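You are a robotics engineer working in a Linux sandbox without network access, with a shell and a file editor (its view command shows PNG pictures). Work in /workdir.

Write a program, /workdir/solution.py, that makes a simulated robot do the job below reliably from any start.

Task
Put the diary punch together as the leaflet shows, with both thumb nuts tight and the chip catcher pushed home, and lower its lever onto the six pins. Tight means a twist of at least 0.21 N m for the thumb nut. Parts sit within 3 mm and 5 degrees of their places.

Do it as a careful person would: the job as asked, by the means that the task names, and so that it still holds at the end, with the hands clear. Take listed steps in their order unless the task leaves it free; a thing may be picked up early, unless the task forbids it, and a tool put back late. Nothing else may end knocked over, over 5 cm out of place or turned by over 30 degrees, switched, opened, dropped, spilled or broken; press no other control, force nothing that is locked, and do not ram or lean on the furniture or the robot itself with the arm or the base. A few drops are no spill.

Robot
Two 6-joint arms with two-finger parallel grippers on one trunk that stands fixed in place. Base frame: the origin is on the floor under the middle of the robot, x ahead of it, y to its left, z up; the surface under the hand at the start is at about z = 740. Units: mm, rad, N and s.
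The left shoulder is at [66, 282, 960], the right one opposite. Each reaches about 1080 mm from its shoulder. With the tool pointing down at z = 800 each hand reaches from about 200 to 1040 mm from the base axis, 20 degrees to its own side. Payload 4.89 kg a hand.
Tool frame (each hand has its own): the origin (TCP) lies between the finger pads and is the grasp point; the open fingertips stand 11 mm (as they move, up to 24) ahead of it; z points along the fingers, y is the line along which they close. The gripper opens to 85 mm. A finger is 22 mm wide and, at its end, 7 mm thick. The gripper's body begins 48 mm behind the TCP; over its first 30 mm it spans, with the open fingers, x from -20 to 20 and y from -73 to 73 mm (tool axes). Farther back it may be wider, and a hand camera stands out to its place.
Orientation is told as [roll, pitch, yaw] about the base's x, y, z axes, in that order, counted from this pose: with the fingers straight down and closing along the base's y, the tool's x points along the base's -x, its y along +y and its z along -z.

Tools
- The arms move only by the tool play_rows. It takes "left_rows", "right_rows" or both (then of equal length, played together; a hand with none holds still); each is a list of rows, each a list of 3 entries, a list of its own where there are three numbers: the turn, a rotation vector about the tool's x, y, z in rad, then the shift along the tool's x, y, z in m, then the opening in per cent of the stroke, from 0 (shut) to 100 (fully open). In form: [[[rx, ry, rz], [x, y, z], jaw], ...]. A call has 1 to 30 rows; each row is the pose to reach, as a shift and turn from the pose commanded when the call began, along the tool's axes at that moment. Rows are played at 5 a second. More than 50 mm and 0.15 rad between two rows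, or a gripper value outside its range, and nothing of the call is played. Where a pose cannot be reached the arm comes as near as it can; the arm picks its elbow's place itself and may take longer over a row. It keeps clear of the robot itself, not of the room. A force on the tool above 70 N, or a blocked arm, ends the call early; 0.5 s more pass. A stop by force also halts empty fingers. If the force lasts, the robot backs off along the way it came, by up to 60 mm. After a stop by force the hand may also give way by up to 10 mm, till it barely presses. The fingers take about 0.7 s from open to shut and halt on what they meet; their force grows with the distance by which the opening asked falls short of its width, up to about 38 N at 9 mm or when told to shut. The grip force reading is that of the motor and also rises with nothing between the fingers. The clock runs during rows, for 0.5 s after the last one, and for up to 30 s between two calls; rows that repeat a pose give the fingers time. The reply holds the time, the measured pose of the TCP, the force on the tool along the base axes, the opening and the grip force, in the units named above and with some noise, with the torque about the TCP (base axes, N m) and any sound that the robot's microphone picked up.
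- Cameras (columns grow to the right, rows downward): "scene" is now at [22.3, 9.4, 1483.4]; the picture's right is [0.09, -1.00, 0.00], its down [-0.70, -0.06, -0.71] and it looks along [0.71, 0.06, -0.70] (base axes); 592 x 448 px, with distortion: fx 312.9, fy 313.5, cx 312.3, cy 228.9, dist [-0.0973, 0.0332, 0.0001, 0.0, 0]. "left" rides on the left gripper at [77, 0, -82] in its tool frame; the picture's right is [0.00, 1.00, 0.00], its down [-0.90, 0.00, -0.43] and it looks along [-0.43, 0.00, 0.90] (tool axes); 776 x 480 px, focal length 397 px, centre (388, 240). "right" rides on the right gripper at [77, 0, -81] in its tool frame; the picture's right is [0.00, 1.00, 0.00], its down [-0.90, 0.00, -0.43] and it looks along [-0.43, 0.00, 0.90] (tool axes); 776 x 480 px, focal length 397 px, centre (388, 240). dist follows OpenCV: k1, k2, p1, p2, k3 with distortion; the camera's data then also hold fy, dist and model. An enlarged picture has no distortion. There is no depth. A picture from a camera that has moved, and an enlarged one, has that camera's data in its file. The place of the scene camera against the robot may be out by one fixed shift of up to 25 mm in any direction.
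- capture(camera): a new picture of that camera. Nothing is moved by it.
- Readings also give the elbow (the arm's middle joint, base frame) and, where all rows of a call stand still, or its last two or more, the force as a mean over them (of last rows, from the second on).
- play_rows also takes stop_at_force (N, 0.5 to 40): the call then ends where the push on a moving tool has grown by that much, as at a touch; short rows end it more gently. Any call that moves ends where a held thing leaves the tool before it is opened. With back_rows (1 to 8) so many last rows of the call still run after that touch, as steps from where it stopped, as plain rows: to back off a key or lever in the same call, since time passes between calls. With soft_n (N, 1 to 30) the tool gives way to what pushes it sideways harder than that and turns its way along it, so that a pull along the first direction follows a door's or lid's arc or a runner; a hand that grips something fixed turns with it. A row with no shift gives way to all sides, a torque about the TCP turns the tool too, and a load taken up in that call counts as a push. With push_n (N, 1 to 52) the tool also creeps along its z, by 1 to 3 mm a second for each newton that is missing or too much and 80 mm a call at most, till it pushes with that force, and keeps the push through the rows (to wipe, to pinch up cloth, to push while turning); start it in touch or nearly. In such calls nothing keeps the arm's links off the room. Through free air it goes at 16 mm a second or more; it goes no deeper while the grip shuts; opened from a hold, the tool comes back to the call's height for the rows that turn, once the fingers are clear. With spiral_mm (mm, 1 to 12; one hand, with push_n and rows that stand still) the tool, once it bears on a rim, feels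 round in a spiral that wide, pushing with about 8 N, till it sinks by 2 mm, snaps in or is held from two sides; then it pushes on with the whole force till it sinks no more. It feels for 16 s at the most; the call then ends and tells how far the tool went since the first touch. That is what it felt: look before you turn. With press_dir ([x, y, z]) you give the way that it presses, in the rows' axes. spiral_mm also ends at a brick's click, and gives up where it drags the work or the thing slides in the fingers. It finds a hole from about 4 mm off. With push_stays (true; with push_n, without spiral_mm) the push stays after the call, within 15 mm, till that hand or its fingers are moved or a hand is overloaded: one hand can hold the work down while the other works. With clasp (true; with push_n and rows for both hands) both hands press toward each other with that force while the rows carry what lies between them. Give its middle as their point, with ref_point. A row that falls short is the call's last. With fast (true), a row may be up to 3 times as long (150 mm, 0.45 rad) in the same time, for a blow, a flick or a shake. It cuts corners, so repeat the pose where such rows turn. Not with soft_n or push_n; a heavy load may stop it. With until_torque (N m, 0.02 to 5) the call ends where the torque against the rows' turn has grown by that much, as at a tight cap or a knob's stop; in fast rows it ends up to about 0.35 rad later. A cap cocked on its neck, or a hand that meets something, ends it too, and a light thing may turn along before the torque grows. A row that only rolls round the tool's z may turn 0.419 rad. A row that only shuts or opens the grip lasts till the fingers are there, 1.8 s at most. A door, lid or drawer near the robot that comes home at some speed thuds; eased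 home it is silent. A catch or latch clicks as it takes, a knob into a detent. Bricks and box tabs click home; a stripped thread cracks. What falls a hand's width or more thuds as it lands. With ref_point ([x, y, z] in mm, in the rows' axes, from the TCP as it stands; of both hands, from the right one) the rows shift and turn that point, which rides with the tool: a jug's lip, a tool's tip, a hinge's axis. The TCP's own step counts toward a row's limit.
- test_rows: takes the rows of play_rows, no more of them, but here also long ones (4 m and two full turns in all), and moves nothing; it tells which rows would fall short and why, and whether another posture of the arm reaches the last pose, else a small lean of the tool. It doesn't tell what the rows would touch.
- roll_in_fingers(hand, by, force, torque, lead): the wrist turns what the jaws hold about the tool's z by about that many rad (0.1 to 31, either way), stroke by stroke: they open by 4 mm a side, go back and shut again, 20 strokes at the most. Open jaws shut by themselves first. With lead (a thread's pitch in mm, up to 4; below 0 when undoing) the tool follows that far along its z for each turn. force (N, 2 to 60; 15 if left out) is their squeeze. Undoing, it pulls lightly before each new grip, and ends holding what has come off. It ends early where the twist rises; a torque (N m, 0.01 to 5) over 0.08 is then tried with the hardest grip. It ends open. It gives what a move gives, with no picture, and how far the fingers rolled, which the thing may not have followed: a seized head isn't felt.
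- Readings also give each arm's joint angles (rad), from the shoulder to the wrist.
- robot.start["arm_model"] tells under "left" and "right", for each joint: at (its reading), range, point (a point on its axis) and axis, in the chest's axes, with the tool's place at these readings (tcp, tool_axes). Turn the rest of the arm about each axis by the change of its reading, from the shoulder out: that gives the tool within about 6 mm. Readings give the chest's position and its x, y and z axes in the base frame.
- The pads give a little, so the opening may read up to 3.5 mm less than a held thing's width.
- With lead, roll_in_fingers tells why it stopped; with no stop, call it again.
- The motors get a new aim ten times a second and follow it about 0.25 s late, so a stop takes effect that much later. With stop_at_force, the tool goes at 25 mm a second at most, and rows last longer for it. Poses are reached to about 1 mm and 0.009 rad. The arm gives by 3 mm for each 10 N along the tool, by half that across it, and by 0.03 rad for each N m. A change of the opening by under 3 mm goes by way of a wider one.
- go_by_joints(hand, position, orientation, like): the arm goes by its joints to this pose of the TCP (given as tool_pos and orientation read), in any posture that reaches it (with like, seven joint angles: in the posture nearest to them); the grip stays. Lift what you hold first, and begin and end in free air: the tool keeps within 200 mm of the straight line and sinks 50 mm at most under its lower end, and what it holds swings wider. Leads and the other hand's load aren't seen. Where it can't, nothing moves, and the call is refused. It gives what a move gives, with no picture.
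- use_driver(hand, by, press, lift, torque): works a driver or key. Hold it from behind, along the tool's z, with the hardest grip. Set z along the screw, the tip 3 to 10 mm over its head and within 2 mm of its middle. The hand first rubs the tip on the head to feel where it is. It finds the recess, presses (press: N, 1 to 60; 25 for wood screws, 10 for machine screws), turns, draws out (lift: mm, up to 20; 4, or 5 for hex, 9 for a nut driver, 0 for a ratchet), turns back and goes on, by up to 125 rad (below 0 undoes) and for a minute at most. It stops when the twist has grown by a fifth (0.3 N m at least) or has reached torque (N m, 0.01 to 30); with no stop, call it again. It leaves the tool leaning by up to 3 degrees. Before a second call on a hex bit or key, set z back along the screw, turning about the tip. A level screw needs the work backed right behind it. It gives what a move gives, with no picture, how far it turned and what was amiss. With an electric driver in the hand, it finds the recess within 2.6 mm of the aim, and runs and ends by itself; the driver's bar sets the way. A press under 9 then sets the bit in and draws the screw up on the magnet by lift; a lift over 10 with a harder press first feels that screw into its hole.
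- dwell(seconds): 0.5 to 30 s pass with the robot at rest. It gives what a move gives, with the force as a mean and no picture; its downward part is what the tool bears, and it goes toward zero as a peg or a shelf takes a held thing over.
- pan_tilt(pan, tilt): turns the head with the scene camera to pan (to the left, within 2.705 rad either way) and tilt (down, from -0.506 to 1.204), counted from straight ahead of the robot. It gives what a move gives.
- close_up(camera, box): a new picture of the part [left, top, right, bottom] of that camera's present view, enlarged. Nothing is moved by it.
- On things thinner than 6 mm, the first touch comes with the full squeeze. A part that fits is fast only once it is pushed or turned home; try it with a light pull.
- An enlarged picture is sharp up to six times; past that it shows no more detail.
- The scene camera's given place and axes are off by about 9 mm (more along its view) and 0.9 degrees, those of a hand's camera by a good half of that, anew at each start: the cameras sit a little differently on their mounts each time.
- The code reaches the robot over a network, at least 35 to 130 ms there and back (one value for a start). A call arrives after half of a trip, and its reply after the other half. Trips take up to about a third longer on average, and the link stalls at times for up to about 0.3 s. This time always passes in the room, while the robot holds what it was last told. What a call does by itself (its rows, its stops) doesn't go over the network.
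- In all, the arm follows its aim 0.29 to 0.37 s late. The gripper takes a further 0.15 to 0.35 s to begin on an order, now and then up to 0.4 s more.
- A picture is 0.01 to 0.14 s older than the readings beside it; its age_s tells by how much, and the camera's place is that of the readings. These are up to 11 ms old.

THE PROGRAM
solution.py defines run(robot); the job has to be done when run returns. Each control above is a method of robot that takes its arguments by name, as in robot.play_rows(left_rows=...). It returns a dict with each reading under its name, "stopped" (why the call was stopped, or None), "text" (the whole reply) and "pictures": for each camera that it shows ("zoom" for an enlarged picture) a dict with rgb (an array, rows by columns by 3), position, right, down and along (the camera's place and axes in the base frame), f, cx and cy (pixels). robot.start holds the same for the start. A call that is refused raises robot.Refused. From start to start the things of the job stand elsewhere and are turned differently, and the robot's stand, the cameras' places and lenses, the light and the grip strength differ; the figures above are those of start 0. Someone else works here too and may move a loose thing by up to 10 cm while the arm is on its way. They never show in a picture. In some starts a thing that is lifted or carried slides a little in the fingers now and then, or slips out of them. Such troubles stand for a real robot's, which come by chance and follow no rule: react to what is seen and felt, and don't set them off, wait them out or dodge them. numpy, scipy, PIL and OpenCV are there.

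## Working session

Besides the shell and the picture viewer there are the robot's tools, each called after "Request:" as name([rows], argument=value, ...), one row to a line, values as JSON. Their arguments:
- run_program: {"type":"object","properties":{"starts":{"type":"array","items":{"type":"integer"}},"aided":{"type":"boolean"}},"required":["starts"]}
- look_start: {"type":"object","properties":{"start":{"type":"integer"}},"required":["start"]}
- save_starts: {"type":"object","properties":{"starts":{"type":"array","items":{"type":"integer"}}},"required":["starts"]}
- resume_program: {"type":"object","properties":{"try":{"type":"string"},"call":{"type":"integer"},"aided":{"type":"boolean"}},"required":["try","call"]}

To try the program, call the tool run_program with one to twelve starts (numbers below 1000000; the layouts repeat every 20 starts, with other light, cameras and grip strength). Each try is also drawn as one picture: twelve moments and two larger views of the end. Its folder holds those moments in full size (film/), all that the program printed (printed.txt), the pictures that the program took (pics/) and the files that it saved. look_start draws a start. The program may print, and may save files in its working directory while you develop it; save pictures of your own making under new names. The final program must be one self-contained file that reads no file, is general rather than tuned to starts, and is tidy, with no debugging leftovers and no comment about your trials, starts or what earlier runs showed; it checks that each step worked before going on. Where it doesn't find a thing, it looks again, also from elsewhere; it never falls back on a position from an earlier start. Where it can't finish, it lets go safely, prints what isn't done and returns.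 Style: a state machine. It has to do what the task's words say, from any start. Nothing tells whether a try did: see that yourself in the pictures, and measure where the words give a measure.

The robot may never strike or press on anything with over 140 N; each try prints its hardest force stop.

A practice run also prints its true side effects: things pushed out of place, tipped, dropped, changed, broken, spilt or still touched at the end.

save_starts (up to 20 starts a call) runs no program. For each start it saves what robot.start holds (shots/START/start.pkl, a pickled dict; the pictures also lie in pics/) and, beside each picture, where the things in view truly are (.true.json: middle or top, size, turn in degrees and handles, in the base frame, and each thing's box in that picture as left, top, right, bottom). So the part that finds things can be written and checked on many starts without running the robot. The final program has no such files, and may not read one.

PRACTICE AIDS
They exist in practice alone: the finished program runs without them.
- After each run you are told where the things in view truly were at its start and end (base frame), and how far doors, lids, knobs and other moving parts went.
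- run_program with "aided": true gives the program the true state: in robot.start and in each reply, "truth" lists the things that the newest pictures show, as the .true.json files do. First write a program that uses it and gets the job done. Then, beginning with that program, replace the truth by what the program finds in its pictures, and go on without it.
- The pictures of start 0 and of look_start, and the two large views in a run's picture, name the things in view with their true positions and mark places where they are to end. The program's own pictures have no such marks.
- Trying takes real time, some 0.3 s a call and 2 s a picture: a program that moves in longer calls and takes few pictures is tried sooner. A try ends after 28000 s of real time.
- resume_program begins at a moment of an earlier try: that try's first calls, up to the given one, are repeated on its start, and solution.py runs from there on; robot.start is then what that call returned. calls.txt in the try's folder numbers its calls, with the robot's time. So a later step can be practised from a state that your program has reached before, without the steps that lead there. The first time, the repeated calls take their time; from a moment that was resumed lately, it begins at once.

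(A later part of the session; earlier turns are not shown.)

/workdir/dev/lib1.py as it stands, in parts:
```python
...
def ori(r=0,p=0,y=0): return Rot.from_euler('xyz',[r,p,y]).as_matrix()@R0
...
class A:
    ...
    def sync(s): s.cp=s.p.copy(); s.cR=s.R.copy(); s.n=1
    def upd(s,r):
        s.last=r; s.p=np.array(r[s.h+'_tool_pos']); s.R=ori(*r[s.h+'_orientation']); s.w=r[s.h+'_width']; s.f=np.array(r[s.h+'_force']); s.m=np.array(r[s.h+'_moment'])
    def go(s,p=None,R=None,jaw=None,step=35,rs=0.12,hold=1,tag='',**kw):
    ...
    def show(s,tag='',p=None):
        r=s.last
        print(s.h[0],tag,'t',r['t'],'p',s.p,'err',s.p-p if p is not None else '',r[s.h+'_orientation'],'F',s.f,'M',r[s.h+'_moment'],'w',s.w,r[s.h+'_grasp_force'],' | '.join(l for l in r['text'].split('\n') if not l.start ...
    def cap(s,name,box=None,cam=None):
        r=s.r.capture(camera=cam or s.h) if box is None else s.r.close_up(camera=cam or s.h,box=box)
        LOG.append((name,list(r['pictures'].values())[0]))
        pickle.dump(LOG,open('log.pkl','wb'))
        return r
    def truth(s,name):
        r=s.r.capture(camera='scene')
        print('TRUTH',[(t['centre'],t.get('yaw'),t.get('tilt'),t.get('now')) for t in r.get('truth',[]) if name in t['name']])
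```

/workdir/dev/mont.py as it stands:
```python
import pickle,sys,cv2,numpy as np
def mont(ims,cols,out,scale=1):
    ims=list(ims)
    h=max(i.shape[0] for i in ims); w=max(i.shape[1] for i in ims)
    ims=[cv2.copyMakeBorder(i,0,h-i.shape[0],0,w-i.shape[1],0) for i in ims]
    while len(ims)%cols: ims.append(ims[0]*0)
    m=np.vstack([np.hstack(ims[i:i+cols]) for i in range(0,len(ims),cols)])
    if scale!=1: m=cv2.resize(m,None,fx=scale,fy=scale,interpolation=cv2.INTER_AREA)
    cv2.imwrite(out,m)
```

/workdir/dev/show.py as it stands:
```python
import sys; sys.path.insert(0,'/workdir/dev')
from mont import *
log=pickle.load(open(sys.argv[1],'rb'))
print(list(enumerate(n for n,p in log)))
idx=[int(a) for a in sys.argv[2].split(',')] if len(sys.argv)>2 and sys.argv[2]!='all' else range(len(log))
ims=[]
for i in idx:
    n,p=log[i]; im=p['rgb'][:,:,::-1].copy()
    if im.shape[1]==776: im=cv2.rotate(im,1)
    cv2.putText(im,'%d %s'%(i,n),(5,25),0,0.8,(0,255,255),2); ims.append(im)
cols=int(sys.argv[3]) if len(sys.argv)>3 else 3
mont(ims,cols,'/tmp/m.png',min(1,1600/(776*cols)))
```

Request:
resume_program(try="006_start0", call=62, aided=true)

```text
start 0: the program ran to its end; ended at 295 s after 54 calls; force stops 0; side effects: none; picture: runs/007_start0/film.png
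truly, at the start (base frame, mm): chip catcher middle [644.0, 289.0, 750.0], turned -89.0 degrees; die plate middle [890.0, 290.0, 756.0], turned -90.0 degrees; pin guide middle [807.0, 318.0, 750.0], turned -93.0 degrees; punch pin middle [810.0, -130.0, 768.0], turned -90.0 degrees; punch pin middle [810.0, -170.0, 768.0], turned -90.0 degrees; punch pin middle [810.0, -210.0, 768.0], turned -90.0 degrees; punch pin middle [860.0, -130.0, 768.0], turned -90.0 degrees; punch pin middle [860.0, -170.0, 768.0], turned -90.0 degrees; punch pin middle [860.0, -210.0, 768.0], turned -90.0 degrees; thumb nut middle [725.0, -141.0, 749.0], turned -58.0 degrees; thumb nut middle [635.0, -128.0, 749.0], turned -127.0 degrees
truly, at the end (base frame, mm): chip catcher middle [796.0, 50.0, 756.0], turned -90.0 degrees; die plate middle [815.0, 50.0, 780.0], turned -90.0 degrees; pin guide middle [815.0, 50.0, 795.0], turned -90.0 degrees; punch pin middle [810.0, -130.0, 768.0], turned -90.0 degrees; punch pin middle [810.0, -170.0, 768.0], turned -90.0 degrees; punch pin middle [810.0, -210.0, 768.0], turned -90.0 degrees; punch pin middle [860.0, -130.0, 768.0], turned -90.0 degrees; punch pin middle [860.0, -170.0, 768.0], turned -90.0 degrees; punch pin middle [860.0, -210.0, 768.0], turned -90.0 degrees; thumb nut middle [723.0, -142.0, 749.0], turned -73.0 degrees; thumb nut middle [815.0, 128.0, 814.0], turned -144.0 degrees; diary punch lever middle [940.0, 50.0, 927.0], turned to 125.0 degrees (shut 0.0, open 125.0); leaflet middle [1046.0, -256.0, 873.0], turned -97.0 degrees
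truly, parts that move: diary punch lever turns from 0 (shut) to 125 (open) degrees: 125 at the start, 125 to 125 on the way, 125 at the end
0.0, 0.0, 0.0] F [ 0.  -0.9 -0.3] M [0.0, -0.01, 0.01] w 45.6 0.1 
r  t 271.6 p [ 725.2 -141.   838.4] err [ 0.2  0.  -0.6] [0.0, 0.0, 0.0] F [-1.2  0.2  0.2] M [0.04, -0.02, 0.0] w 45.6 0.1 
r  t 273.6 p [ 725.9 -142.1  769.2] err [ 0.9 -1.1  0.2] [0.0, 0.0, 0.0] F [-0.7  0.   0.6] M [-0.01, -0.02, 0.01] w 45.6 0.0 
r grip t 275.1 p [ 725.9 -142.1  769.4] err [ 0.7 -0.9  0.4] [0.0, 0.0, 0.0] F [-0.9 -1.1  0.2] M [-0.01, -0.02, -0.01] w 27.2 37.8 
r  t 276.9 p [ 723.8 -140.6  879. ] err [-1.2  0.4  0. ] [0.0, 0.0, 0.0] F [ 0.1  1.3 -0.4] M [0.0, 0.01, 0.0] w 0.0 30.2 
TRUTH [([723.0, -142.0, 749.0], -73.0, 0, None), ([815.0, 128.0, 814.0], -144.0, 0, None)]
r  t 277.8 p [ 724.1 -140.5  879.4] err [ -90.9 -112.5   10. ] [0.0, -0.002, 0.0] F [-0.6 -0.6  0.7] M [0.03, -0.01, 0.01] w 0.0 30.6 stopped in row 1 (right hand): the held thing left the tool; the commanded pose is now the measured one
r  t 281.9 p [815.4 -28.1 844.9] err [ 0.4 -0.1 -1.5] [0.0, 0.0, 0.0] F [0.1 0.4 0.4] M [0.0, -0.01, -0.04] w 0.0 29.9 
r down t 283.8 p [815.2 -27.5 837. ] err [0.2 0.5 3.6] [0.0, 0.0, 0.0] F [-0.8  0.4  0.7] M [0.01, 0.02, 0.0] w 0.0 30.9 stopped in row 6 (right hand): the force on the tool changed by as much as was asked; the commanded pose now lies on the row's line, as far along as the tool got
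TRUTH [([723.0, -142.0, 749.0], -73.0, 0, None), ([815.0, 128.0, 814.0], -144.0, 0, None)]
r roll t 286.1 p [815.3 -27.6 837. ] err  [0.0, 0.0, 0.0] F [-0.8 -0.1 -0.3] M [0.01, -0.01, -0.01] w 0.0 31.1 fingers rolled: 0.0 | strokes: 0 | stopped: the jaws are shut, and hold nothing
TRUTH [([723.0, -142.0, 749.0], -73.0, 0, None), ([815.0, 128.0, 814.0], -144.0, 0, None)]
r roll t 288.4 p [815.3 -27.6 837. ] err  [0.0, 0.0, 0.0] F [-0.9 -0.3  0.2] M [0.0, -0.03, -0.01] w 0.0 29.8 fingers rolled: 0.0 | strokes: 0 | stopped: the jaws are shut, and hold nothing
TRUTH [([723.0, -142.0, 749.0], -73.0, 0, None), ([815.0, 128.0, 814.0], -144.0, 0, None)]
r roll t 290.8 p [815.3 -27.6 837. ] err  [0.0, 0.0, 0.0] F [ 0.4  0.  -0.3] M [0.01, 0.01, -0.02] w 0.0 30.9 fingers rolled: 0.0 | strokes: 0 | stopped: the jaws are shut, and hold nothing
TRUTH [([723.0, -142.0, 749.0], -73.0, 0, None), ([815.0, 128.0, 814.0], -144.0, 0, None)]
r  t 292.4 p [815.3 -27.6 916.3] err [ 0.   0.  -0.7] [0.0, -0.002, 0.0] F [-0.5  0.  -0.2] M [-0.02, 0.04, 0.0] w 45.2 0.0 
r  t 295.0 p [ 649.3 -249.2  949.9] err [-0.7  0.8 -0.1] [0.002, -0.002, -0.002] F [ 0.  -0.5 -0.2] M [-0.06, 0.02, 0.0] w 45.2 0.1
```

```bash
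cd /workdir; cat > dev/pr.sh <<'E'
sed 's/stopped in row \([0-9]*\).*changed.*/STOP \1/' runs/$1*/printed.txt | cut -c1-${2:-260}
E
sh dev/pr.sh 007 330| head -22; python3 dev/show.py runs/007_start0/log.pkl 0,1,3,4,5,6,7,8,9
```

```text
l  t 74.1 p [701.8 299.  949.6] err [ 1.8 -1.  -0.4] [0.003, -0.004, 0.0] F [ 0.1 -0.1 -0.1] M [-0.02, 0.01, 0.0] w 85.2 0.1 
r  t 76.4 p [ 599.4 -450.3 1049.8] err [-0.6 -0.3 -0.2] [0.0, 0.0, 0.0] F [0.3 0.2 1.1] M [-0.01, 0.0, 0.02] w 85.1 0.0 
l  t 79.5 p [678.8 -62.7 931.2] err [-1.2  1.3  1.2] [0.0, 0.005, 0.0] F [ 0.1 -1.1  1.3] M [0.0, 0.04, -0.01] w 45.5 0.1 
l  t 81.4 p [ 634.5 -126.8  840.5] err [-0.5  1.2  1.5] [0.0, 0.005, 0.0] F [0.6 0.3 0.7] M [0.01, -0.03, 0.0] w 45.5 0.0 
l  t 83.4 p [ 634.5 -127.9  769.6] err [-0.5  0.1  0.6] [0.002, -0.002, 0.0] F [-0.7 -0.3 -0.5] M [0.03, 0.02, -0.01] w 45.5 0.1 
l grip t 85.1 p [ 634.6 -127.8  769.8] err [-0.3  0.2  0.7] [0.002, -0.002, 0.0] F [ 0.1 -0.7  0.8] M [0.0, -0.02, 0.01] w 27.6 37.3 
l  t 86.8 p [ 635.7 -126.3  880.1] err [0.7 1.7 1.1] [0.002, -0.002, 0.0] F [-0.4  0.3 -0.3] M [0.03, -0.01, 0.03] w 27.6 37.9 
TRUTH [([725.0, -141.0, 749.0], -58.0, 0, None), ([636.0, -126.0, 859.0], -127.0, 1, None)]
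l  t 89.8 p [816.  130.3 870.3] err [1.  2.3 0.5] [0.002, -0.002, 0.0] F [0.  0.1 0.6] M [-0.02, -0.02, 0.01] w 27.6 37.9 
l  t 91.7 p [815.5 128.8 846.5] err [ 0.5  0.8 -0.3] [0.002, -0.002, 0.0] F [0.8 0.2 0.1] M [-0.02, 0.02, 0.01] w 27.6 38.0 
l down t 93.0 p [815.7 127.7 842.3] err [ 0.7 -0.3  8.5] [0.002, -0.002, 0.0] F [ 0.  -0.6  0.3] M [-0.01, -0.01, -0.01] w 27.0 38.0 STOP 4
TRUTH [([725.0, -141.0, 749.0], -58.0, 0, None), ([815.0, 128.0, 821.0], -122.0, 0, None)]
l roll t 158.8 p [814.7 127.9 839. ] err  [0.016, 0.003, -2.796] F [-0.2 -0.3  0.5] M [0.03, -0.02, 0.01] w 40.7 0.0 fingers rolled: 18.5 | strokes: 7
TRUTH [([725.0, -141.0, 749.0], -58.0, 0, None), ([815.0, 128.0, 818.0], -100.0, 0, None)]
l roll t 225.0 p [816.1 127.8 836.5] err  [0.007, -0.003, -2.8] F [-0.5  0.4 -0.2] M [0.02, 0.01, -0.01] w 39.8 0.0 fingers rolled: 15.708 | strokes: 6
TRUTH [([725.0, -141.0, 749.0], -58.0, 0, None), ([815.0, 128.0, 815.0], 87.0, 0, None)]
l roll t 262.4 p [814.9 127.7 836.8] err  [-0.004, -0.002, 0.251] F [ 0.1 -0.8 -0.7] M [0.04, 0.02, -0.02] w 38.9 0.0 fingers rolled: 4.189 | strokes: 4 | stopped: the twist at the wrist rose to the torque asked for
TRUTH [([725.0, -141.0, 749.0], -58.0, 0, None), ([815.0, 128.0, 814.0], -144.0, 0, None)]
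l  t 264.1 p [814.8 128.7 916.5] err [-0.1  1.  -0.3] [-0.004, -0.002, 0.251] F [0.6 1.  0.7] M [-0.02, 0.02, 0.01] w 45.0 0.0 
l  t 266.4 p [649.4 300.  951. ] err [-0.6  0.   1. ] [0.0, 0.001, -0.002] F [ 0.2 -0.7 -0.7] M [-0.01, 0.03, 0.0] w 45.0 0.1 
r  t 269.7 p [679.4 -71.9 930.4] err [-0.6 -1.4  0.4] [0.0, 0.0, 0.0] F [ 0.  -0.9 -0.3] M [0.0, -0.01, 0.01] w 45.6 0.1 
r  t 271.6 p [ 725.2 -141.   838.4] err [ 0.2  0.  -0.6] [0.0, 0.0, 0.0] F [-1.2  0.2  0.2] M [0.04, -0.02, 0.0] w 45.6 0.1 
[(0, 'pre'), (1, 'held'), (2, 'lifted'), (3, 'near'), (4, 'rolled'), (5, 'rolled'), (6, 'rolled'), (7, 'after'), (8, 'pre'), (9, 'held'), (10, 'lifted'), (11, 'near'), (12, 'rolled'), (13, 'rolled'), (14, 'rolled'), (15, 'after')]
```

View /tmp/m.png

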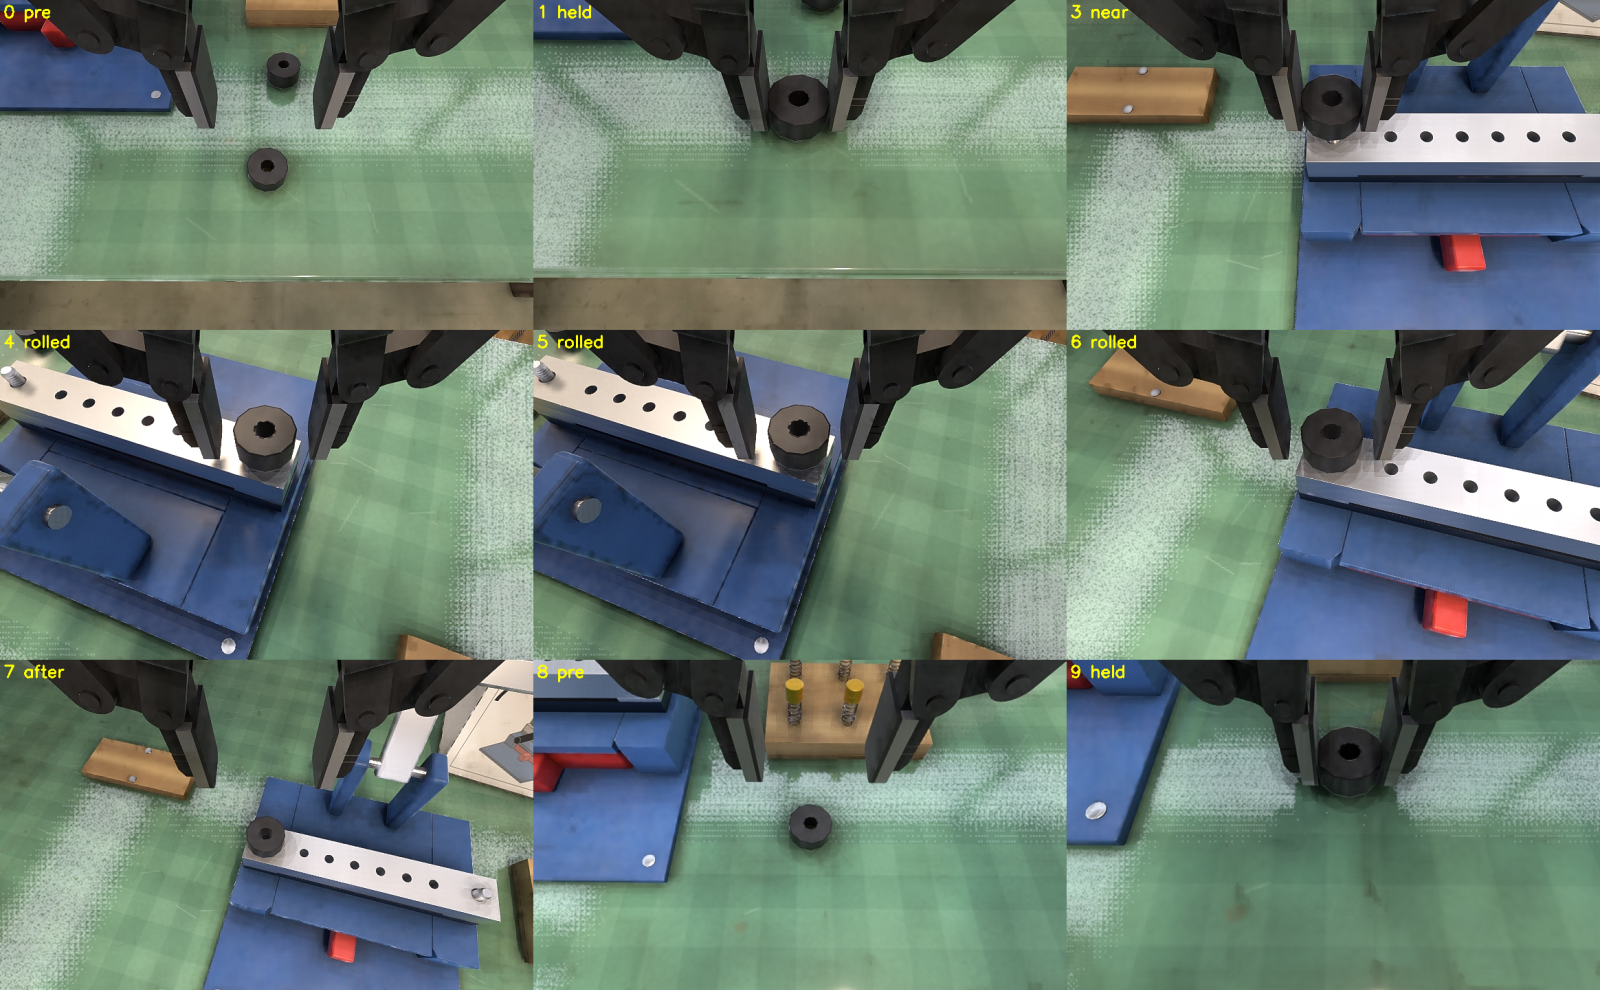

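```bash
cd /workdir; tail -1 runs/007_start0/calls.txt; cat dev/lib1.py > solution.py; cat >> solution.py <<'E'
def run(robot):
    L=A(robot,'left'); Rr=A(robot,'right')
    for a,c,stud in ((Rr,[723,-142],[815,-28]),):
        R=ori()
        g=np.array([*c,740+24+5])
        a.go(g+[0,0,70],R,hold=2,jaw=45)
        a.go(g,R,step=20,hold=2); a.go(jaw=0,tag='grip'); up=a.p[2]-740
        a.go(g+[0,0,110],R); a.truth('nut')
        R=ori(0,0,2.2)
        a.go([815,-100,900],ori(0,0,1.1),hold=0)
        a.go([*stud,840+up],R,hold=2); a.go([*stud,817+up],R,step=10,hold=2); a.cap('near')
        a.go([*stud,804+up],R,step=3,stop_at_force=4,tag='down'); a.truth('nut')
        for by in (2,2,6,25,25,10):
            r=robot.roll_in_fingers(hand=a.h,by=by,force=15,torque=0.3,lead=1.25); a.upd(r); a.sync(); a.jaw=a.w/0.85; a.show('roll'); a.truth('nut'); print(r['right_joint angles'])
            if 'twist' in r['text']: break
        a.go(jaw=0,tag='grip'); a.cap('tight')
        for k in range(8):
            a.go(R=a.cR@Rot.from_rotvec([0,0,0.01]).as_matrix(),hold=3,tag='twist')
            if abs(a.m[2])>0.3: break
        a.cap('tight'); a.truth('nut')
        a.go(jaw=40)
        a.go(a.p+[0,0,80],jaw=45); a.cap('after')
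        a.go([650,300 if a is L else -250,950],ori())
E
```

```text
116 295.0 s play_rows
```

Request:
resume_program(try="007_start0", call=116, aided=true)

```text
start 0: the program ran to its end; ended at 367 s after 39 calls; force stops 0; side effects: none; picture: runs/008_start0/film.png
truly, at the start (base frame, mm): chip catcher middle [644.0, 289.0, 750.0], turned -89.0 degrees; die plate middle [890.0, 290.0, 756.0], turned -90.0 degrees; pin guide middle [807.0, 318.0, 750.0], turned -93.0 degrees; punch pin middle [810.0, -130.0, 768.0], turned -90.0 degrees; punch pin middle [810.0, -170.0, 768.0], turned -90.0 degrees; punch pin middle [810.0, -210.0, 768.0], turned -90.0 degrees; punch pin middle [860.0, -130.0, 768.0], turned -90.0 degrees; punch pin middle [860.0, -170.0, 768.0], turned -90.0 degrees; punch pin middle [860.0, -210.0, 768.0], turned -90.0 degrees; thumb nut middle [725.0, -141.0, 749.0], turned -58.0 degrees; thumb nut middle [635.0, -128.0, 749.0], turned -127.0 degrees
truly, at the end (base frame, mm): chip catcher middle [796.0, 50.0, 756.0], turned -90.0 degrees; die plate middle [815.0, 50.0, 780.0], turned -90.0 degrees; pin guide middle [815.0, 50.0, 795.0], turned -90.0 degrees; punch pin middle [810.0, -130.0, 768.0], turned -90.0 degrees; punch pin middle [810.0, -170.0, 768.0], turned -90.0 degrees; punch pin middle [810.0, -210.0, 768.0], turned -90.0 degrees; punch pin middle [860.0, -130.0, 768.0], turned -90.0 degrees; punch pin middle [860.0, -170.0, 768.0], turned -90.0 degrees; punch pin middle [860.0, -210.0, 768.0], turned -90.0 degrees; thumb nut middle [857.0, 91.0, 785.0], turned 151.0 degrees; thumb nut middle [815.0, 128.0, 814.0], turned -146.0 degrees; diary punch lever middle [940.0, 50.0, 927.0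], turned to 125.0 degrees (shut 0.0, open 125.0); leaflet middle [1046.0, -256.0, 873.0], turned -97.0 degrees
truly, parts that move: diary punch lever turns from 0 (shut) to 125 (open) degrees: 125 at the start, 125 to 125 on the way, 125 at the end
kes: 0 | stopped: the jaws are shut, and hold nothing
TRUTH [([857.0, 91.0, 785.0], 151.0, 180, None), ([815.0, 128.0, 814.0], -146.0, 0, None)]
[0.323, 1.007, 0.0, 0.819, 1.831, 1.578, -1.876]
r roll t 343.3 p [813.8 -27.6 846. ] err  [0.0, 0.009, 2.199] F [-0.2  0.3  0.1] M [0.0, -0.02, -0.01] w 0.0 28.2 fingers rolled: 0.0 | strokes: 0 | stopped: the jaws are shut, and hold nothing
TRUTH [([857.0, 91.0, 785.0], 151.0, 180, None), ([815.0, 128.0, 814.0], -146.0, 0, None)]
[0.323, 1.007, 0.0, 0.819, 1.831, 1.578, -1.876]
r roll t 345.5 p [813.8 -27.6 846. ] err  [0.0, 0.009, 2.199] F [0.  1.1 0.5] M [0.02, -0.01, 0.01] w 0.0 28.2 fingers rolled: 0.0 | strokes: 0 | stopped: the jaws are shut, and hold nothing
TRUTH [([857.0, 91.0, 785.0], 151.0, 180, None), ([815.0, 128.0, 814.0], -146.0, 0, None)]
[0.323, 1.007, 0.0, 0.819, 1.831, 1.578, -1.876]
r grip t 346.7 p [813.8 -27.6 846. ] err [0. 0. 0.] [0.0, 0.009, 2.199] F [-0.7  0.1  0.2] M [0.02, -0.02, 0.02] w 0.0 29.1 
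r twist t 348.3 p [813.6 -27.6 844.7] err [-0.2  0.  -1.3] [0.0, 0.009, 2.191] F [-0.3 -1.1  0.6] M [-0.01, 0.02, 0.0] w 0.0 28.9 
r twist t 349.8 p [813.6 -27.6 844.7] err [-0.1  0.  -0.9] [0.0, 0.009, 2.181] F [ 0.1  0.  -0.8] M [0.01, 0.06, -0.03] w 0.0 28.0 
r twist t 351.3 p [813.6 -27.6 844.7] err [-0.1  0.  -0.6] [0.0, 0.009, 2.173] F [ 0.2  0.2 -0.3] M [-0.02, 0.0, 0.03] w 0.0 28.6 
r twist t 352.8 p [813.6 -27.7 845.3] err [-0.1 -0.1  0.1] [0.0, 0.009, 2.164] F [ 0.2 -0.5 -0.7] M [-0.02, 0.0, -0.01] w 0.0 28.2 
r twist t 354.3 p [813.6 -27.7 845.3] err [-0.1 -0.1  0.1] [0.0, 0.009, 2.15] F [-0.1  0.9 -0.9] M [0.0, -0.01, -0.01] w 0.0 28.2 
r twist t 355.8 p [813.6 -27.6 845.3] err [-0.1  0.   0.1] [0.0, 0.008, 2.142] F [-0.6 -0.6  0.1] M [0.0, 0.05, -0.02] w 0.0 28.5 
r twist t 357.3 p [813.6 -27.6 845.3] err [-0.  0.  0.] [0.001, 0.009, 2.133] F [ 0.2 -0.2 -0.3] M [0.01, 0.0, 0.0] w 0.0 28.5 
r twist t 358.8 p [813.6 -27.7 844.5] err [-0.  -0.1 -0.8] [0.0, 0.009, 2.124] F [ 0.7  0.1 -0.8] M [0.0, 0.0, 0.01] w 0.0 28.7 
TRUTH [([857.0, 91.0, 785.0], 151.0, 180, None), ([815.0, 128.0, 814.0], -146.0, 0, None)]
r  t 360.6 p [813.6 -27.7 844.5] err [-0.  -0.1 -0.6] [0.0, 0.009, 2.124] F [ 0.7  0.  -0.8] M [0.0, 0.01, 0.02] w 40.0 0.1 
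r  t 362.1 p [814.9 -27.3 925.1] err [1.3 0.4 0.6] [0.0, 0.009, 2.124] F [-0.7 -0.1  0.3] M [-0.03, 0.0, -0.02] w 44.8 0.1 
r  t 366.7 p [ 649.  -249.8  950.5] err [-1.   0.2  0.5] [0.004, 0.001, 0.001] F [-0.2  0.1  0.8] M [0.01, -0.02, 0.0] w 44.8 0.1
```

```bash
cd /workdir; sh dev/pr.sh 008 300| head -16; python3 dev/show.py runs/008_start0/log.pkl 0,3 2; head -140 runs/008_start0/calls.txt | tail -24 | tr '\n' ';'
```

```text
r  t 317.0 p [ 717.8 -143.5  857. ] err [-5.2 -1.5 18. ] [-0.049, -0.026, -0.002] F [-0.5  0.1  0. ] M [0.01, -0.01, -0.02] w 44.9 0.0 
r  t 318.9 p [ 720.9 -144.8  778.7] err [-2.1 -2.8  9.7] [-0.019, -0.019, -0.002] F [1.3 0.  0.9] M [0.02, 0.0, 0.02] w 44.9 0.0 
r grip t 320.6 p [ 720.9 -144.8  778.8] err [-1.4 -1.9  6.6] [-0.019, -0.019, -0.002] F [0.3 0.7 0.4] M [-0.03, 0.0, -0.01] w 0.0 28.3 
r  t 322.3 p [ 724.  -142.4  883. ] err [ 1.  -0.4  4. ] [-0.012, -0.007, -0.003] F [0.1 0.2 0.3] M [0.04, -0.03, -0.01] w 0.0 28.5 
TRUTH [([857.0, 91.0, 785.0], 151.0, 180, None), ([815.0, 128.0, 814.0], -146.0, 0, None)]
r  t 325.1 p [812.  -98.7 904. ] err [-3.   1.3  4. ] [-0.01, 0.003, 1.102] F [-0.1 -0.2  0.3] M [-0.02, 0.0, 0.01] w 0.0 28.4 
r  t 328.3 p [813.2 -27.6 880.9] err [-1.8  0.4  2.1] [0.0, 0.009, 2.201] F [ 0.2  0.6 -0.2] M [0.02, -0.01, -0.01] w 0.0 28.7 
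r  t 330.0 p [813.9 -27.7 857.8] err [-1.1  0.3  2. ] [0.0, 0.009, 2.199] F [-0.3 -0.7  0.4] M [0.0, 0.03, 0.0] w 0.0 28.1 
r down t 332.0 p [813.8 -27.6 845.9] err [-1.2  0.4  3.1] [-0.002, 0.009, 2.199] F [0.4 0.7 0.8] M [0.01, 0.01, 0.0] w 0.0 28.8 
TRUTH [([857.0, 91.0, 785.0], 151.0, 180, None), ([815.0, 128.0, 814.0], -146.0, 0, None)]
r roll t 334.2 p [813.8 -27.6 846. ] err  [0.0, 0.009, 2.199] F [ 0.6  0.  -0.5] M [-0.01, -0.02, -0.01] w 0.0 28.8 fingers rolled: 0.0 | strokes: 0 | stopped: the jaws are shut, and hold nothing
TRUTH [([857.0, 91.0, 785.0], 151.0, 180, None), ([815.0, 128.0, 814.0], -146.0, 0, None)]
[0.323, 1.007, 0.0, 0.819, 1.831, 1.578, -1.876]
r roll t 336.5 p [813.8 -27.6 845.9] err  [0.0, 0.009, 2.199] F [0.3 0.3 0.2] M [-0.02, 0.0, -0.02] w 0.0 28.5 fingers rolled: 0.0 | strokes: 0 | stopped: the jaws are shut, and hold nothing
TRUTH [([857.0, 91.0, 785.0], 151.0, 180, None), ([815.0, 128.0, 814.0], -146.0, 0, None)]
[0.323, 1.007, 0.0, 0.819, 1.831, 1.578, -1.876]
[(0, 'near'), (1, 'tight'), (2, 'tight'), (3, 'after')]
117 317.0 s play_rows;118 318.9 s play_rows;119 320.6 s play_rows;120 322.3 s play_rows;121 322.4 s capture;122 325.1 s play_rows;123 328.3 s play_rows;124 330.0 s play_rows;125 330.0 s capture;126 332.0 s play_rows;127 332.0 s capture;128 334.2 s roll_in_fingers;129 334.3 s capture;130 336.5 s roll_in_fingers;131 336.5 s capture;132 338.7 s roll_in_fingers;133 338.8 s capture;134 341.0 s roll_in_fingers;135 341.1 s capture;136 343.3 s roll_in_fingers;137 343.3 s capture;138 345.5 s roll_in_fingers;139 345.6 s capture;140 346.7 s play_rows;
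```

View /tmp/m.png

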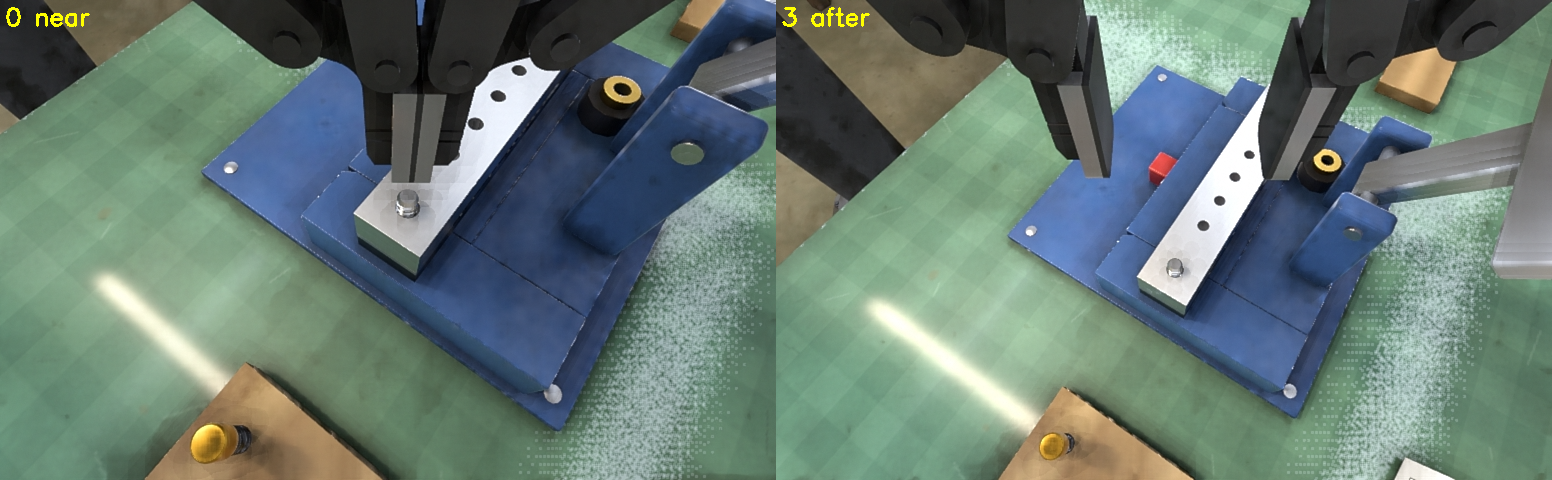

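View /workdir/runs/008_start0/film.png

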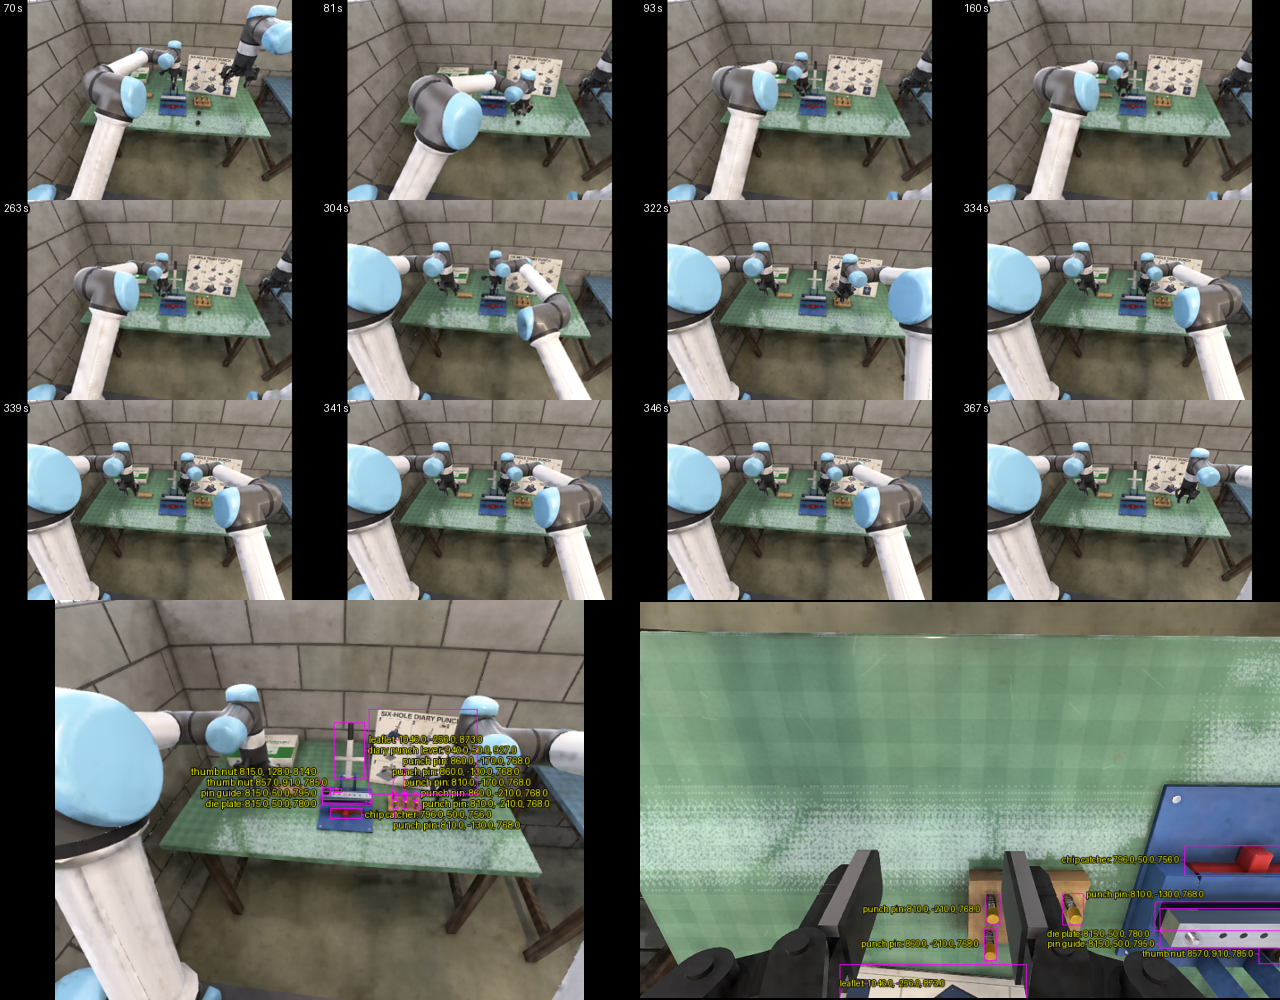

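```bash
cd /workdir; paste <(sed -n 58,116p runs/007_start0/calls.txt) <(sed -n 58,116p runs/008_start0/calls.txt) | awk '{printf "%s %s/%s %s; ",$1,$2,$6,substr($4,1,4)}'; ls runs/008_start0/film
```

```text
58 67.3/67.3 capt; 59 68.8/68.8 play; 60 70.3/70.3 play; 61 70.3/70.3 capt; 62 70.4/70.4 capt; 63 74.1/74.1 play; 64 76.4/76.4 play; 65 79.5/79.5 play; 66 81.4/81.4 play; 67 81.5/81.4 capt; 68 83.4/83.3 play; 69 85.1/85.0 play; 70 85.1/85.0 capt; 71 86.8/86.8 play; 72 86.9/86.8 capt; 73 86.9/86.9 capt; 74 89.8/89.8 play; 75 91.7/91.6 play; 76 91.7/91.6 capt; 77 93.0/93.0 play; 78 93.0/93.0 capt; 79 158.8/160.4 roll; 80 158.9/160.4 capt; 81 158.9/160.5 capt; 82 225.0/226.2 roll; 83 225.1/226.2 capt; 84 225.2/226.3 capt; 85 262.4/263.0 roll; 86 262.5/263.1 capt; 87 262.5/263.1 capt; 88 264.1/264.6 play; 89 264.1/264.7 capt; 90 266.4/267.0 play; 91 269.7/270.3 play; 92 271.6/272.2 play; 93 271.7/272.2 capt; 94 273.6/274.2 play; 95 275.1/275.9 play; 96 275.1/275.9 capt; 97 276.9/277.7 play; 98 276.9/277.7 capt; 99 277.0/277.8 capt; 100 277.8/279.9 play; 101 281.9/282.2 play; 102 281.9/282.2 capt; 103 283.8/284.1 play; 104 283.9/284.1 capt; 105 286.1/304.0 roll; 106 286.1/304.0 capt; 107 286.2/304.1 capt; 108 288.4/306.3 roll; 109 288.5/306.4 capt; 110 288.5/306.4 capt; 111 290.8/308.7 roll; 112 290.8/308.7 capt; 113 290.9/308.8 capt; 114 292.4/310.6 play; 115 292.4/310.6 capt; 116 295.0/312.9 play; 00_70s.png
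01_81s.png
02_93s.png
03_160s.png
04_263s.png
05_304s.png
06_322s.png
07_334s.png
08_339s.png
09_341s.png
10_346s.png
11_367s.png
```

```bash
cd /workdir; cat dev/lib1.py > solution.py; cat >> solution.py <<'E'
def run(robot):
    L=A(robot,'left'); Rr=A(robot,'right')
    L.go([650,350,950],ori(),jaw=85)
    for a,c,stud in ((Rr,[725,-141],[815,-28]),):
        R=ori()
        g=np.array([*c,740+24+5])
        for k in range(3):
            a.go(g+[0,0,70],R,hold=2,jaw=45)
            a.go(g,R,step=20,hold=2); a.go(jaw=0,tag='grip'); up=a.p[2]-740
            a.go(g+[0,0,110],R); a.truth('nut')
            if a.w>20: break
        R=ori(0,0,2.2)
        a.go([815,-100,900],ori(0,0,1.1),hold=0)
        a.go([*stud,840+up],R,hold=2); a.go([*stud,817+up],R,step=10,hold=2); a.cap('near')
        a.go([*stud,804+up],R,step=3,stop_at_force=4,tag='down'); a.truth('nut')
        for by in (2,2,6,25,25,10):
            r=robot.roll_in_fingers(hand=a.h,by=by,force=15,torque=0.3,lead=1.25); a.upd(r); a.sync(); a.jaw=a.w/0.85; a.show('roll'); a.truth('nut'); print(r['right_joint angles'])
            if 'twist' in r['text']: break
        a.go(jaw=0,tag='grip'); a.cap('tight')
        for k in range(8):
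            a.go(R=a.cR@Rot.from_rotvec([0,0,0.01]).as_matrix(),hold=3,tag='twist')
            if abs(a.m[2])>0.3: break
        a.cap('tight'); a.truth('nut')
        a.go(jaw=40)
        a.go(a.p+[0,0,80],jaw=45); a.cap('after')
        a.go([750,-170,950],ori(0,0,np.pi/2))
E
```

```text
(no output)
```

Request:
resume_program(try="006_start0", call=62, aided=true)

```text
start 0: the program ran to its end; ended at 282 s after 36 calls; force stops 0; side effects: none; picture: runs/009_start0/film.png
truly, at the start (base frame, mm): chip catcher middle [644.0, 289.0, 750.0], turned -89.0 degrees; die plate middle [890.0, 290.0, 756.0], turned -90.0 degrees; pin guide middle [807.0, 318.0, 750.0], turned -93.0 degrees; punch pin middle [810.0, -130.0, 768.0], turned -90.0 degrees; punch pin middle [810.0, -170.0, 768.0], turned -90.0 degrees; punch pin middle [810.0, -210.0, 768.0], turned -90.0 degrees; punch pin middle [860.0, -130.0, 768.0], turned -90.0 degrees; punch pin middle [860.0, -170.0, 768.0], turned -90.0 degrees; punch pin middle [860.0, -210.0, 768.0], turned -90.0 degrees; thumb nut middle [725.0, -141.0, 749.0], turned -58.0 degrees; thumb nut middle [635.0, -128.0, 749.0], turned -127.0 degrees
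truly, at the end (base frame, mm): chip catcher middle [796.0, 50.0, 756.0], turned -90.0 degrees; die plate middle [815.0, 50.0, 780.0], turned -90.0 degrees; pin guide middle [815.0, 50.0, 795.0], turned -90.0 degrees; punch pin middle [810.0, -130.0, 768.0], turned -90.0 degrees; punch pin middle [810.0, -170.0, 768.0], turned -90.0 degrees; punch pin middle [810.0, -210.0, 768.0], turned -90.0 degrees; punch pin middle [860.0, -130.0, 768.0], turned -90.0 degrees; punch pin middle [860.0, -170.0, 768.0], turned -90.0 degrees; punch pin middle [860.0, -210.0, 768.0], turned -90.0 degrees; thumb nut middle [815.0, -28.0, 814.0], turned 45.0 degrees; thumb nut middle [635.0, -128.0, 749.0], turned -127.0 degrees; diary punch lever middle [940.0, 50.0, 927.0], turned to 125.0 degrees (shut 0.0, open 125.0); leaflet middle [1046.0, -256.0, 873.0], turned -97.0 degrees
truly, parts that move: diary punch lever turns from 0 (shut) to 125 (open) degrees: 125 at the start, 125 to 125 on the way, 125 at the end
strokes: 2
TRUTH [([815.0, -28.0, 821.0], -163.0, 0, None), ([635.0, -128.0, 749.0], -127.0, 0, None)]
[0.319, 1.016, 0.0, 0.815, 1.829, 1.569, 2.122]
r roll t 137.5 p [814.7 -28.1 840.8] err  [0.005, -0.002, -1.515] F [-0.2  0.3 -0.1] M [0.01, 0.01, 0.0] w 40.8 0.0 fingers rolled: 6.004 | strokes: 3
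TRUTH [([815.0, -28.0, 819.0], -147.0, 0, None), ([635.0, -128.0, 749.0], -127.0, 0, None)]
[0.321, 1.012, 0.0, 0.822, 1.84, 1.574, 1.836]
r roll t 202.0 p [814.7 -28.3 838.7] err  [0.012, -0.007, -2.391] F [-0.1 -0.2  0.3] M [0.0, 0.0, -0.02] w 39.9 0.1 fingers rolled: 16.581 | strokes: 6
TRUTH [([815.0, -28.0, 816.0], -23.0, 0, None), ([635.0, -128.0, 749.0], -127.0, 0, None)]
[0.325, 1.019, 0.0, 0.813, 1.831, 1.585, 2.716]
r roll t 263.4 p [814.6 -27.8 837. ] err  [-0.016, -0.004, -0.363] F [-0.5 -0.1 -0.3] M [0.03, -0.01, 0.02] w 39.9 0.1 fingers rolled: 11.222 | strokes: 6 | stopped: the twist at the wrist rose to the torque asked for
TRUTH [([815.0, -28.0, 814.0], 46.0, 0, None), ([635.0, -128.0, 749.0], -127.0, 0, None)]
[0.325, 1.026, 0.0, 0.805, 1.824, 1.587, 0.688]
r grip t 265.2 p [814.6 -27.8 837.1] err [0.  0.  0.1] [-0.014, -0.004, -0.363] F [-0.1 -0.7  0.9] M [-0.23, 0.02, 0.0] w 26.2 37.7 
r twist t 266.9 p [814.6 -27.8 837.1] err [0.  0.  0.1] [-0.014, -0.003, -0.367] F [ 1.4  0.8 -0.6] M [0.03, -0.08, 0.19] w 26.2 37.6 
r twist t 268.4 p [814.5 -27.9 837.1] err [-0.1 -0.1  0. ] [-0.01, -0.006, -0.372] F [ 2.  -0.1 -0.8] M [0.18, -0.22, 0.15] w 25.8 37.7 
r twist t 269.9 p [814.6 -27.9 837.1] err [ 0.  -0.1  0. ] [-0.012, 0.002, -0.382] F [1.2 1.1 0.3] M [-0.09, -0.05, 0.23] w 25.9 38.4 
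r twist t 271.4 p [814.6 -27.8 837.1] err [0. 0. 0.] [-0.014, 0.0, -0.393] F [-0.7  0.5 -0.1] M [0.2, -0.21, 0.23] w 25.9 37.5 
r twist t 272.9 p [814.6 -27.8 837.1] err [0. 0. 0.] [-0.012, 0.0, -0.403] F [-0.2  0.6  0.3] M [0.22, -0.2, 0.25] w 25.9 37.3 
r twist t 274.4 p [814.6 -27.9 837.1] err [ 0.  -0.1  0. ] [-0.011, 0.0, -0.414] F [2.3 0.1 0.5] M [-0.03, -0.13, 0.35] w 25.9 37.7 
TRUTH [([815.0, -28.0, 814.0], 45.0, 0, None), ([635.0, -128.0, 749.0], -127.0, 0, None)]
r  t 276.2 p [814.6 -27.7 837. ] err [ 0.   0.1 -0.1] [-0.019, -0.003, -0.414] F [-0.3  0.7  0.5] M [0.0, -0.03, 0.03] w 40.3 0.0 
r  t 277.7 p [815.5 -26.6 918.3] err [0.9 1.1 1.3] [-0.019, -0.003, -0.414] F [ 0.1  0.5 -0.1] M [0.02, -0.02, 0.06] w 45.2 0.1 
r  t 282.1 p [ 749.  -169.1  950.4] err [-1.   0.9  0.4] [-0.005, -0.003, 1.571] F [-0.5 -0.7 -0.1] M [0.01, -0.03, 0.0] w 45.2 0.1
```

```bash
cd /workdir; sh dev/pr.sh 009 300| sed -n 4,30p; tail -1 runs/009*/calls.txt
```

```text
r grip t 80.9 p [ 725.6 -142.   769.8] err [ 0.4 -0.7  0.6] [0.0, 0.0, 0.0] F [0.3 0.3 0.4] M [0.0, -0.02, 0.02] w 27.1 38.1 
r  t 82.6 p [ 723.7 -141.4  878.8] err [-1.3 -0.4 -0.2] [0.0, 0.0, 0.0] F [ 0.9 -0.8 -0.6] M [0.0, 0.05, 0.0] w 27.1 38.3 
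TRUTH [([723.0, -141.0, 858.0], -58.0, 1, None), ([635.0, -128.0, 749.0], -127.0, 0, None)]
r  t 85.4 p [814.4 -99.5 900.4] err [-0.6  0.5  0.4] [-0.002, 0.002, 1.096] F [-0.2  0.1  0.2] M [0.0, 0.0, -0.03] w 27.1 38.0 
r  t 88.5 p [814.6 -26.8 870.8] err [-0.4  1.2  1. ] [-0.002, 0.002, 2.201] F [ 0.2  0.6 -0.4] M [0.02, -0.01, -0.01] w 27.1 38.0 
r  t 90.3 p [814.9 -28.2 846.5] err [-0.1 -0.2 -0.3] [-0.002, 0.002, 2.201] F [-0.3 -0.7  0.2] M [0.0, 0.03, 0.0] w 27.1 37.4 
r down t 91.8 p [814.9 -28.1 842.3] err [-0.1 -0.1  8.5] [-0.002, 0.002, 2.201] F [-0.2 -0.1  1.3] M [0.0, 0.02, -0.01] w 27.1 38.1 STOP 5
TRUTH [([815.0, -28.0, 821.0], 67.0, 0, None), ([635.0, -128.0, 749.0], -127.0, 0, None)]
r roll t 99.9 p [815.3 -28.1 841.9] err  [-0.002, 0.002, 0.202] F [0.7 1.  0.3] M [0.02, -0.02, 0.01] w 40.8 0.1 fingers rolled: 2.007 | strokes: 2
TRUTH [([815.0, -28.0, 821.0], -48.0, 0, None), ([635.0, -128.0, 749.0], -127.0, 0, None)]
[0.321, 1.016, 0.0, 0.812, 1.827, 1.571, 0.119]
r roll t 108.6 p [814.8 -28.3 841.3] err  [-0.002, 0.002, -1.803] F [-0.1  1.4 -0.2] M [0.0, 0.01, 0.03] w 40.8 0.1 fingers rolled: 2.007 | strokes: 2
TRUTH [([815.0, -28.0, 821.0], -163.0, 0, None), ([635.0, -128.0, 749.0], -127.0, 0, None)]
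[0.319, 1.016, 0.0, 0.815, 1.829, 1.569, 2.122]
r roll t 137.5 p [814.7 -28.1 840.8] err  [0.005, -0.002, -1.515] F [-0.2  0.3 -0.1] M [0.01, 0.01, 0.0] w 40.8 0.0 fingers rolled: 6.004 | strokes: 3
TRUTH [([815.0, -28.0, 819.0], -147.0, 0, None), ([635.0, -128.0, 749.0], -127.0, 0, None)]
[0.321, 1.012, 0.0, 0.822, 1.84, 1.574, 1.836]
r roll t 202.0 p [814.7 -28.3 838.7] err  [0.012, -0.007, -2.391] F [-0.1 -0.2  0.3] M [0.0, 0.0, -0.02] w 39.9 0.1 fingers rolled: 16.581 | strokes: 6
TRUTH [([815.0, -28.0, 816.0], -23.0, 0, None), ([635.0, -128.0, 749.0], -127.0, 0, None)]
[0.325, 1.019, 0.0, 0.813, 1.831, 1.585, 2.716]
r roll t 263.4 p [814.6 -27.8 837. ] err  [-0.016, -0.004, -0.363] F [-0.5 -0.1 -0.3] M [0.03, -0.01, 0.02] w 39.9 0.1 fingers rolled: 11.222 | strokes: 6 | stopped: the twist at the wrist rose to the torque asked for
TRUTH [([815.0, -28.0, 814.0], 46.0, 0, None), ([635.0, -128.0, 749.0], -127.0, 0, None)]
[0.325, 1.026, 0.0, 0.805, 1.824, 1.587, 0.688]
r grip t 265.2 p [814.6 -27.8 837.1] err [0.  0.  0.1] [-0.014, -0.004, -0.363] F [-0.1 -0.7  0.9] M [-0.23, 0.02, 0.0] w 26.2 37.7 
r twist t 266.9 p [814.6 -27.8 837.1] err [0.  0.  0.1] [-0.014, -0.003, -0.367] F [ 1.4  0.8 -0.6] M [0.03, -0.08, 0.19] w 26.2 37.6 
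r twist t 268.4 p [814.5 -27.9 837.1] err [-0.1 -0.1  0. ] [-0.01, -0.006, -0.372] F [ 2.  -0.1 -0.8] M [0.18, -0.22, 0.15] w 25.8 37.7 
r twist t 269.9 p [814.6 -27.9 837.1] err [ 0.  -0.1  0. ] [-0.012, 0.002, -0.382] F [1.2 1.1 0.3] M [-0.09, -0.05, 0.23] w 25.9 38.4 
98 282.1 s play_rows
```

```bash
cd /workdir; cat dev/lib1.py > solution.py; cat >> solution.py <<'E'
def run(robot):
    L=A(robot,'left'); a=A(robot,'right')
    L.go([600,300,900],ori(0,-0.5,-0.6),jaw=85)
    R=Rot.from_rotvec([0.35,0,0]).as_matrix()@ori(0,0,np.pi/2)
    a.go([700,-200,980],R)
    pins=[(810,-130),(810,-170),(810,-210),(860,-130),(860,-170),(860,-210)]
    for i,c in enumerate(pins):
        hc=np.array([*c,786.]); g=hc-17*R[:,2]
        for k in range(3):
            a.go(g+[0,0,70],R,hold=2,jaw=30)
            if i==0: a.cap('pre')
            a.go(g,R,step=20,hold=2); a.go(jaw=0,tag='grip'); off=a.R.T@(hc-[0,0,41]-a.p); off[1]=0
            a.go(g+[0,0,100],R,step=15)
            if a.w>8: break
        hole=np.array([815,50+47.5-19*i,805])
        a.go(hole+[0,0,35]-R@off,R,hold=2)
        if i in(0,3): a.cap('held',[300,230,500,400])
        a.go(hole+[0,0,3]-R@off,R,step=10,hold=2); print('tip',a.p+a.R@off-hole)
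        if i in(0,3): a.cap('near')
        a.go(hole+[0,0,-16]-R@off,R,step=2,stop_at_force=3,tag='down'); t=a.p+a.R@off-hole; print('tip',t)
        if t[2]>-5:
            a.go(push_n=5,spiral_mm=3,press_dir=list(R.T@[0,0,-1]),tag='spiral'); print('tip',a.p+a.R@off-hole)
        a.go(jaw=20); a.go(a.p+[0,0,60]); a.truth('pin')
    a.cap('after')
    a.go([650,-300,980],ori()); 
    L.go([700,50,900],ori(0,-0.6,0)); L.cap('front'); L.go([700,50,1050],ori(0,-0.6,0)); L.cap('lever')
E
```

```text
(no output)
```

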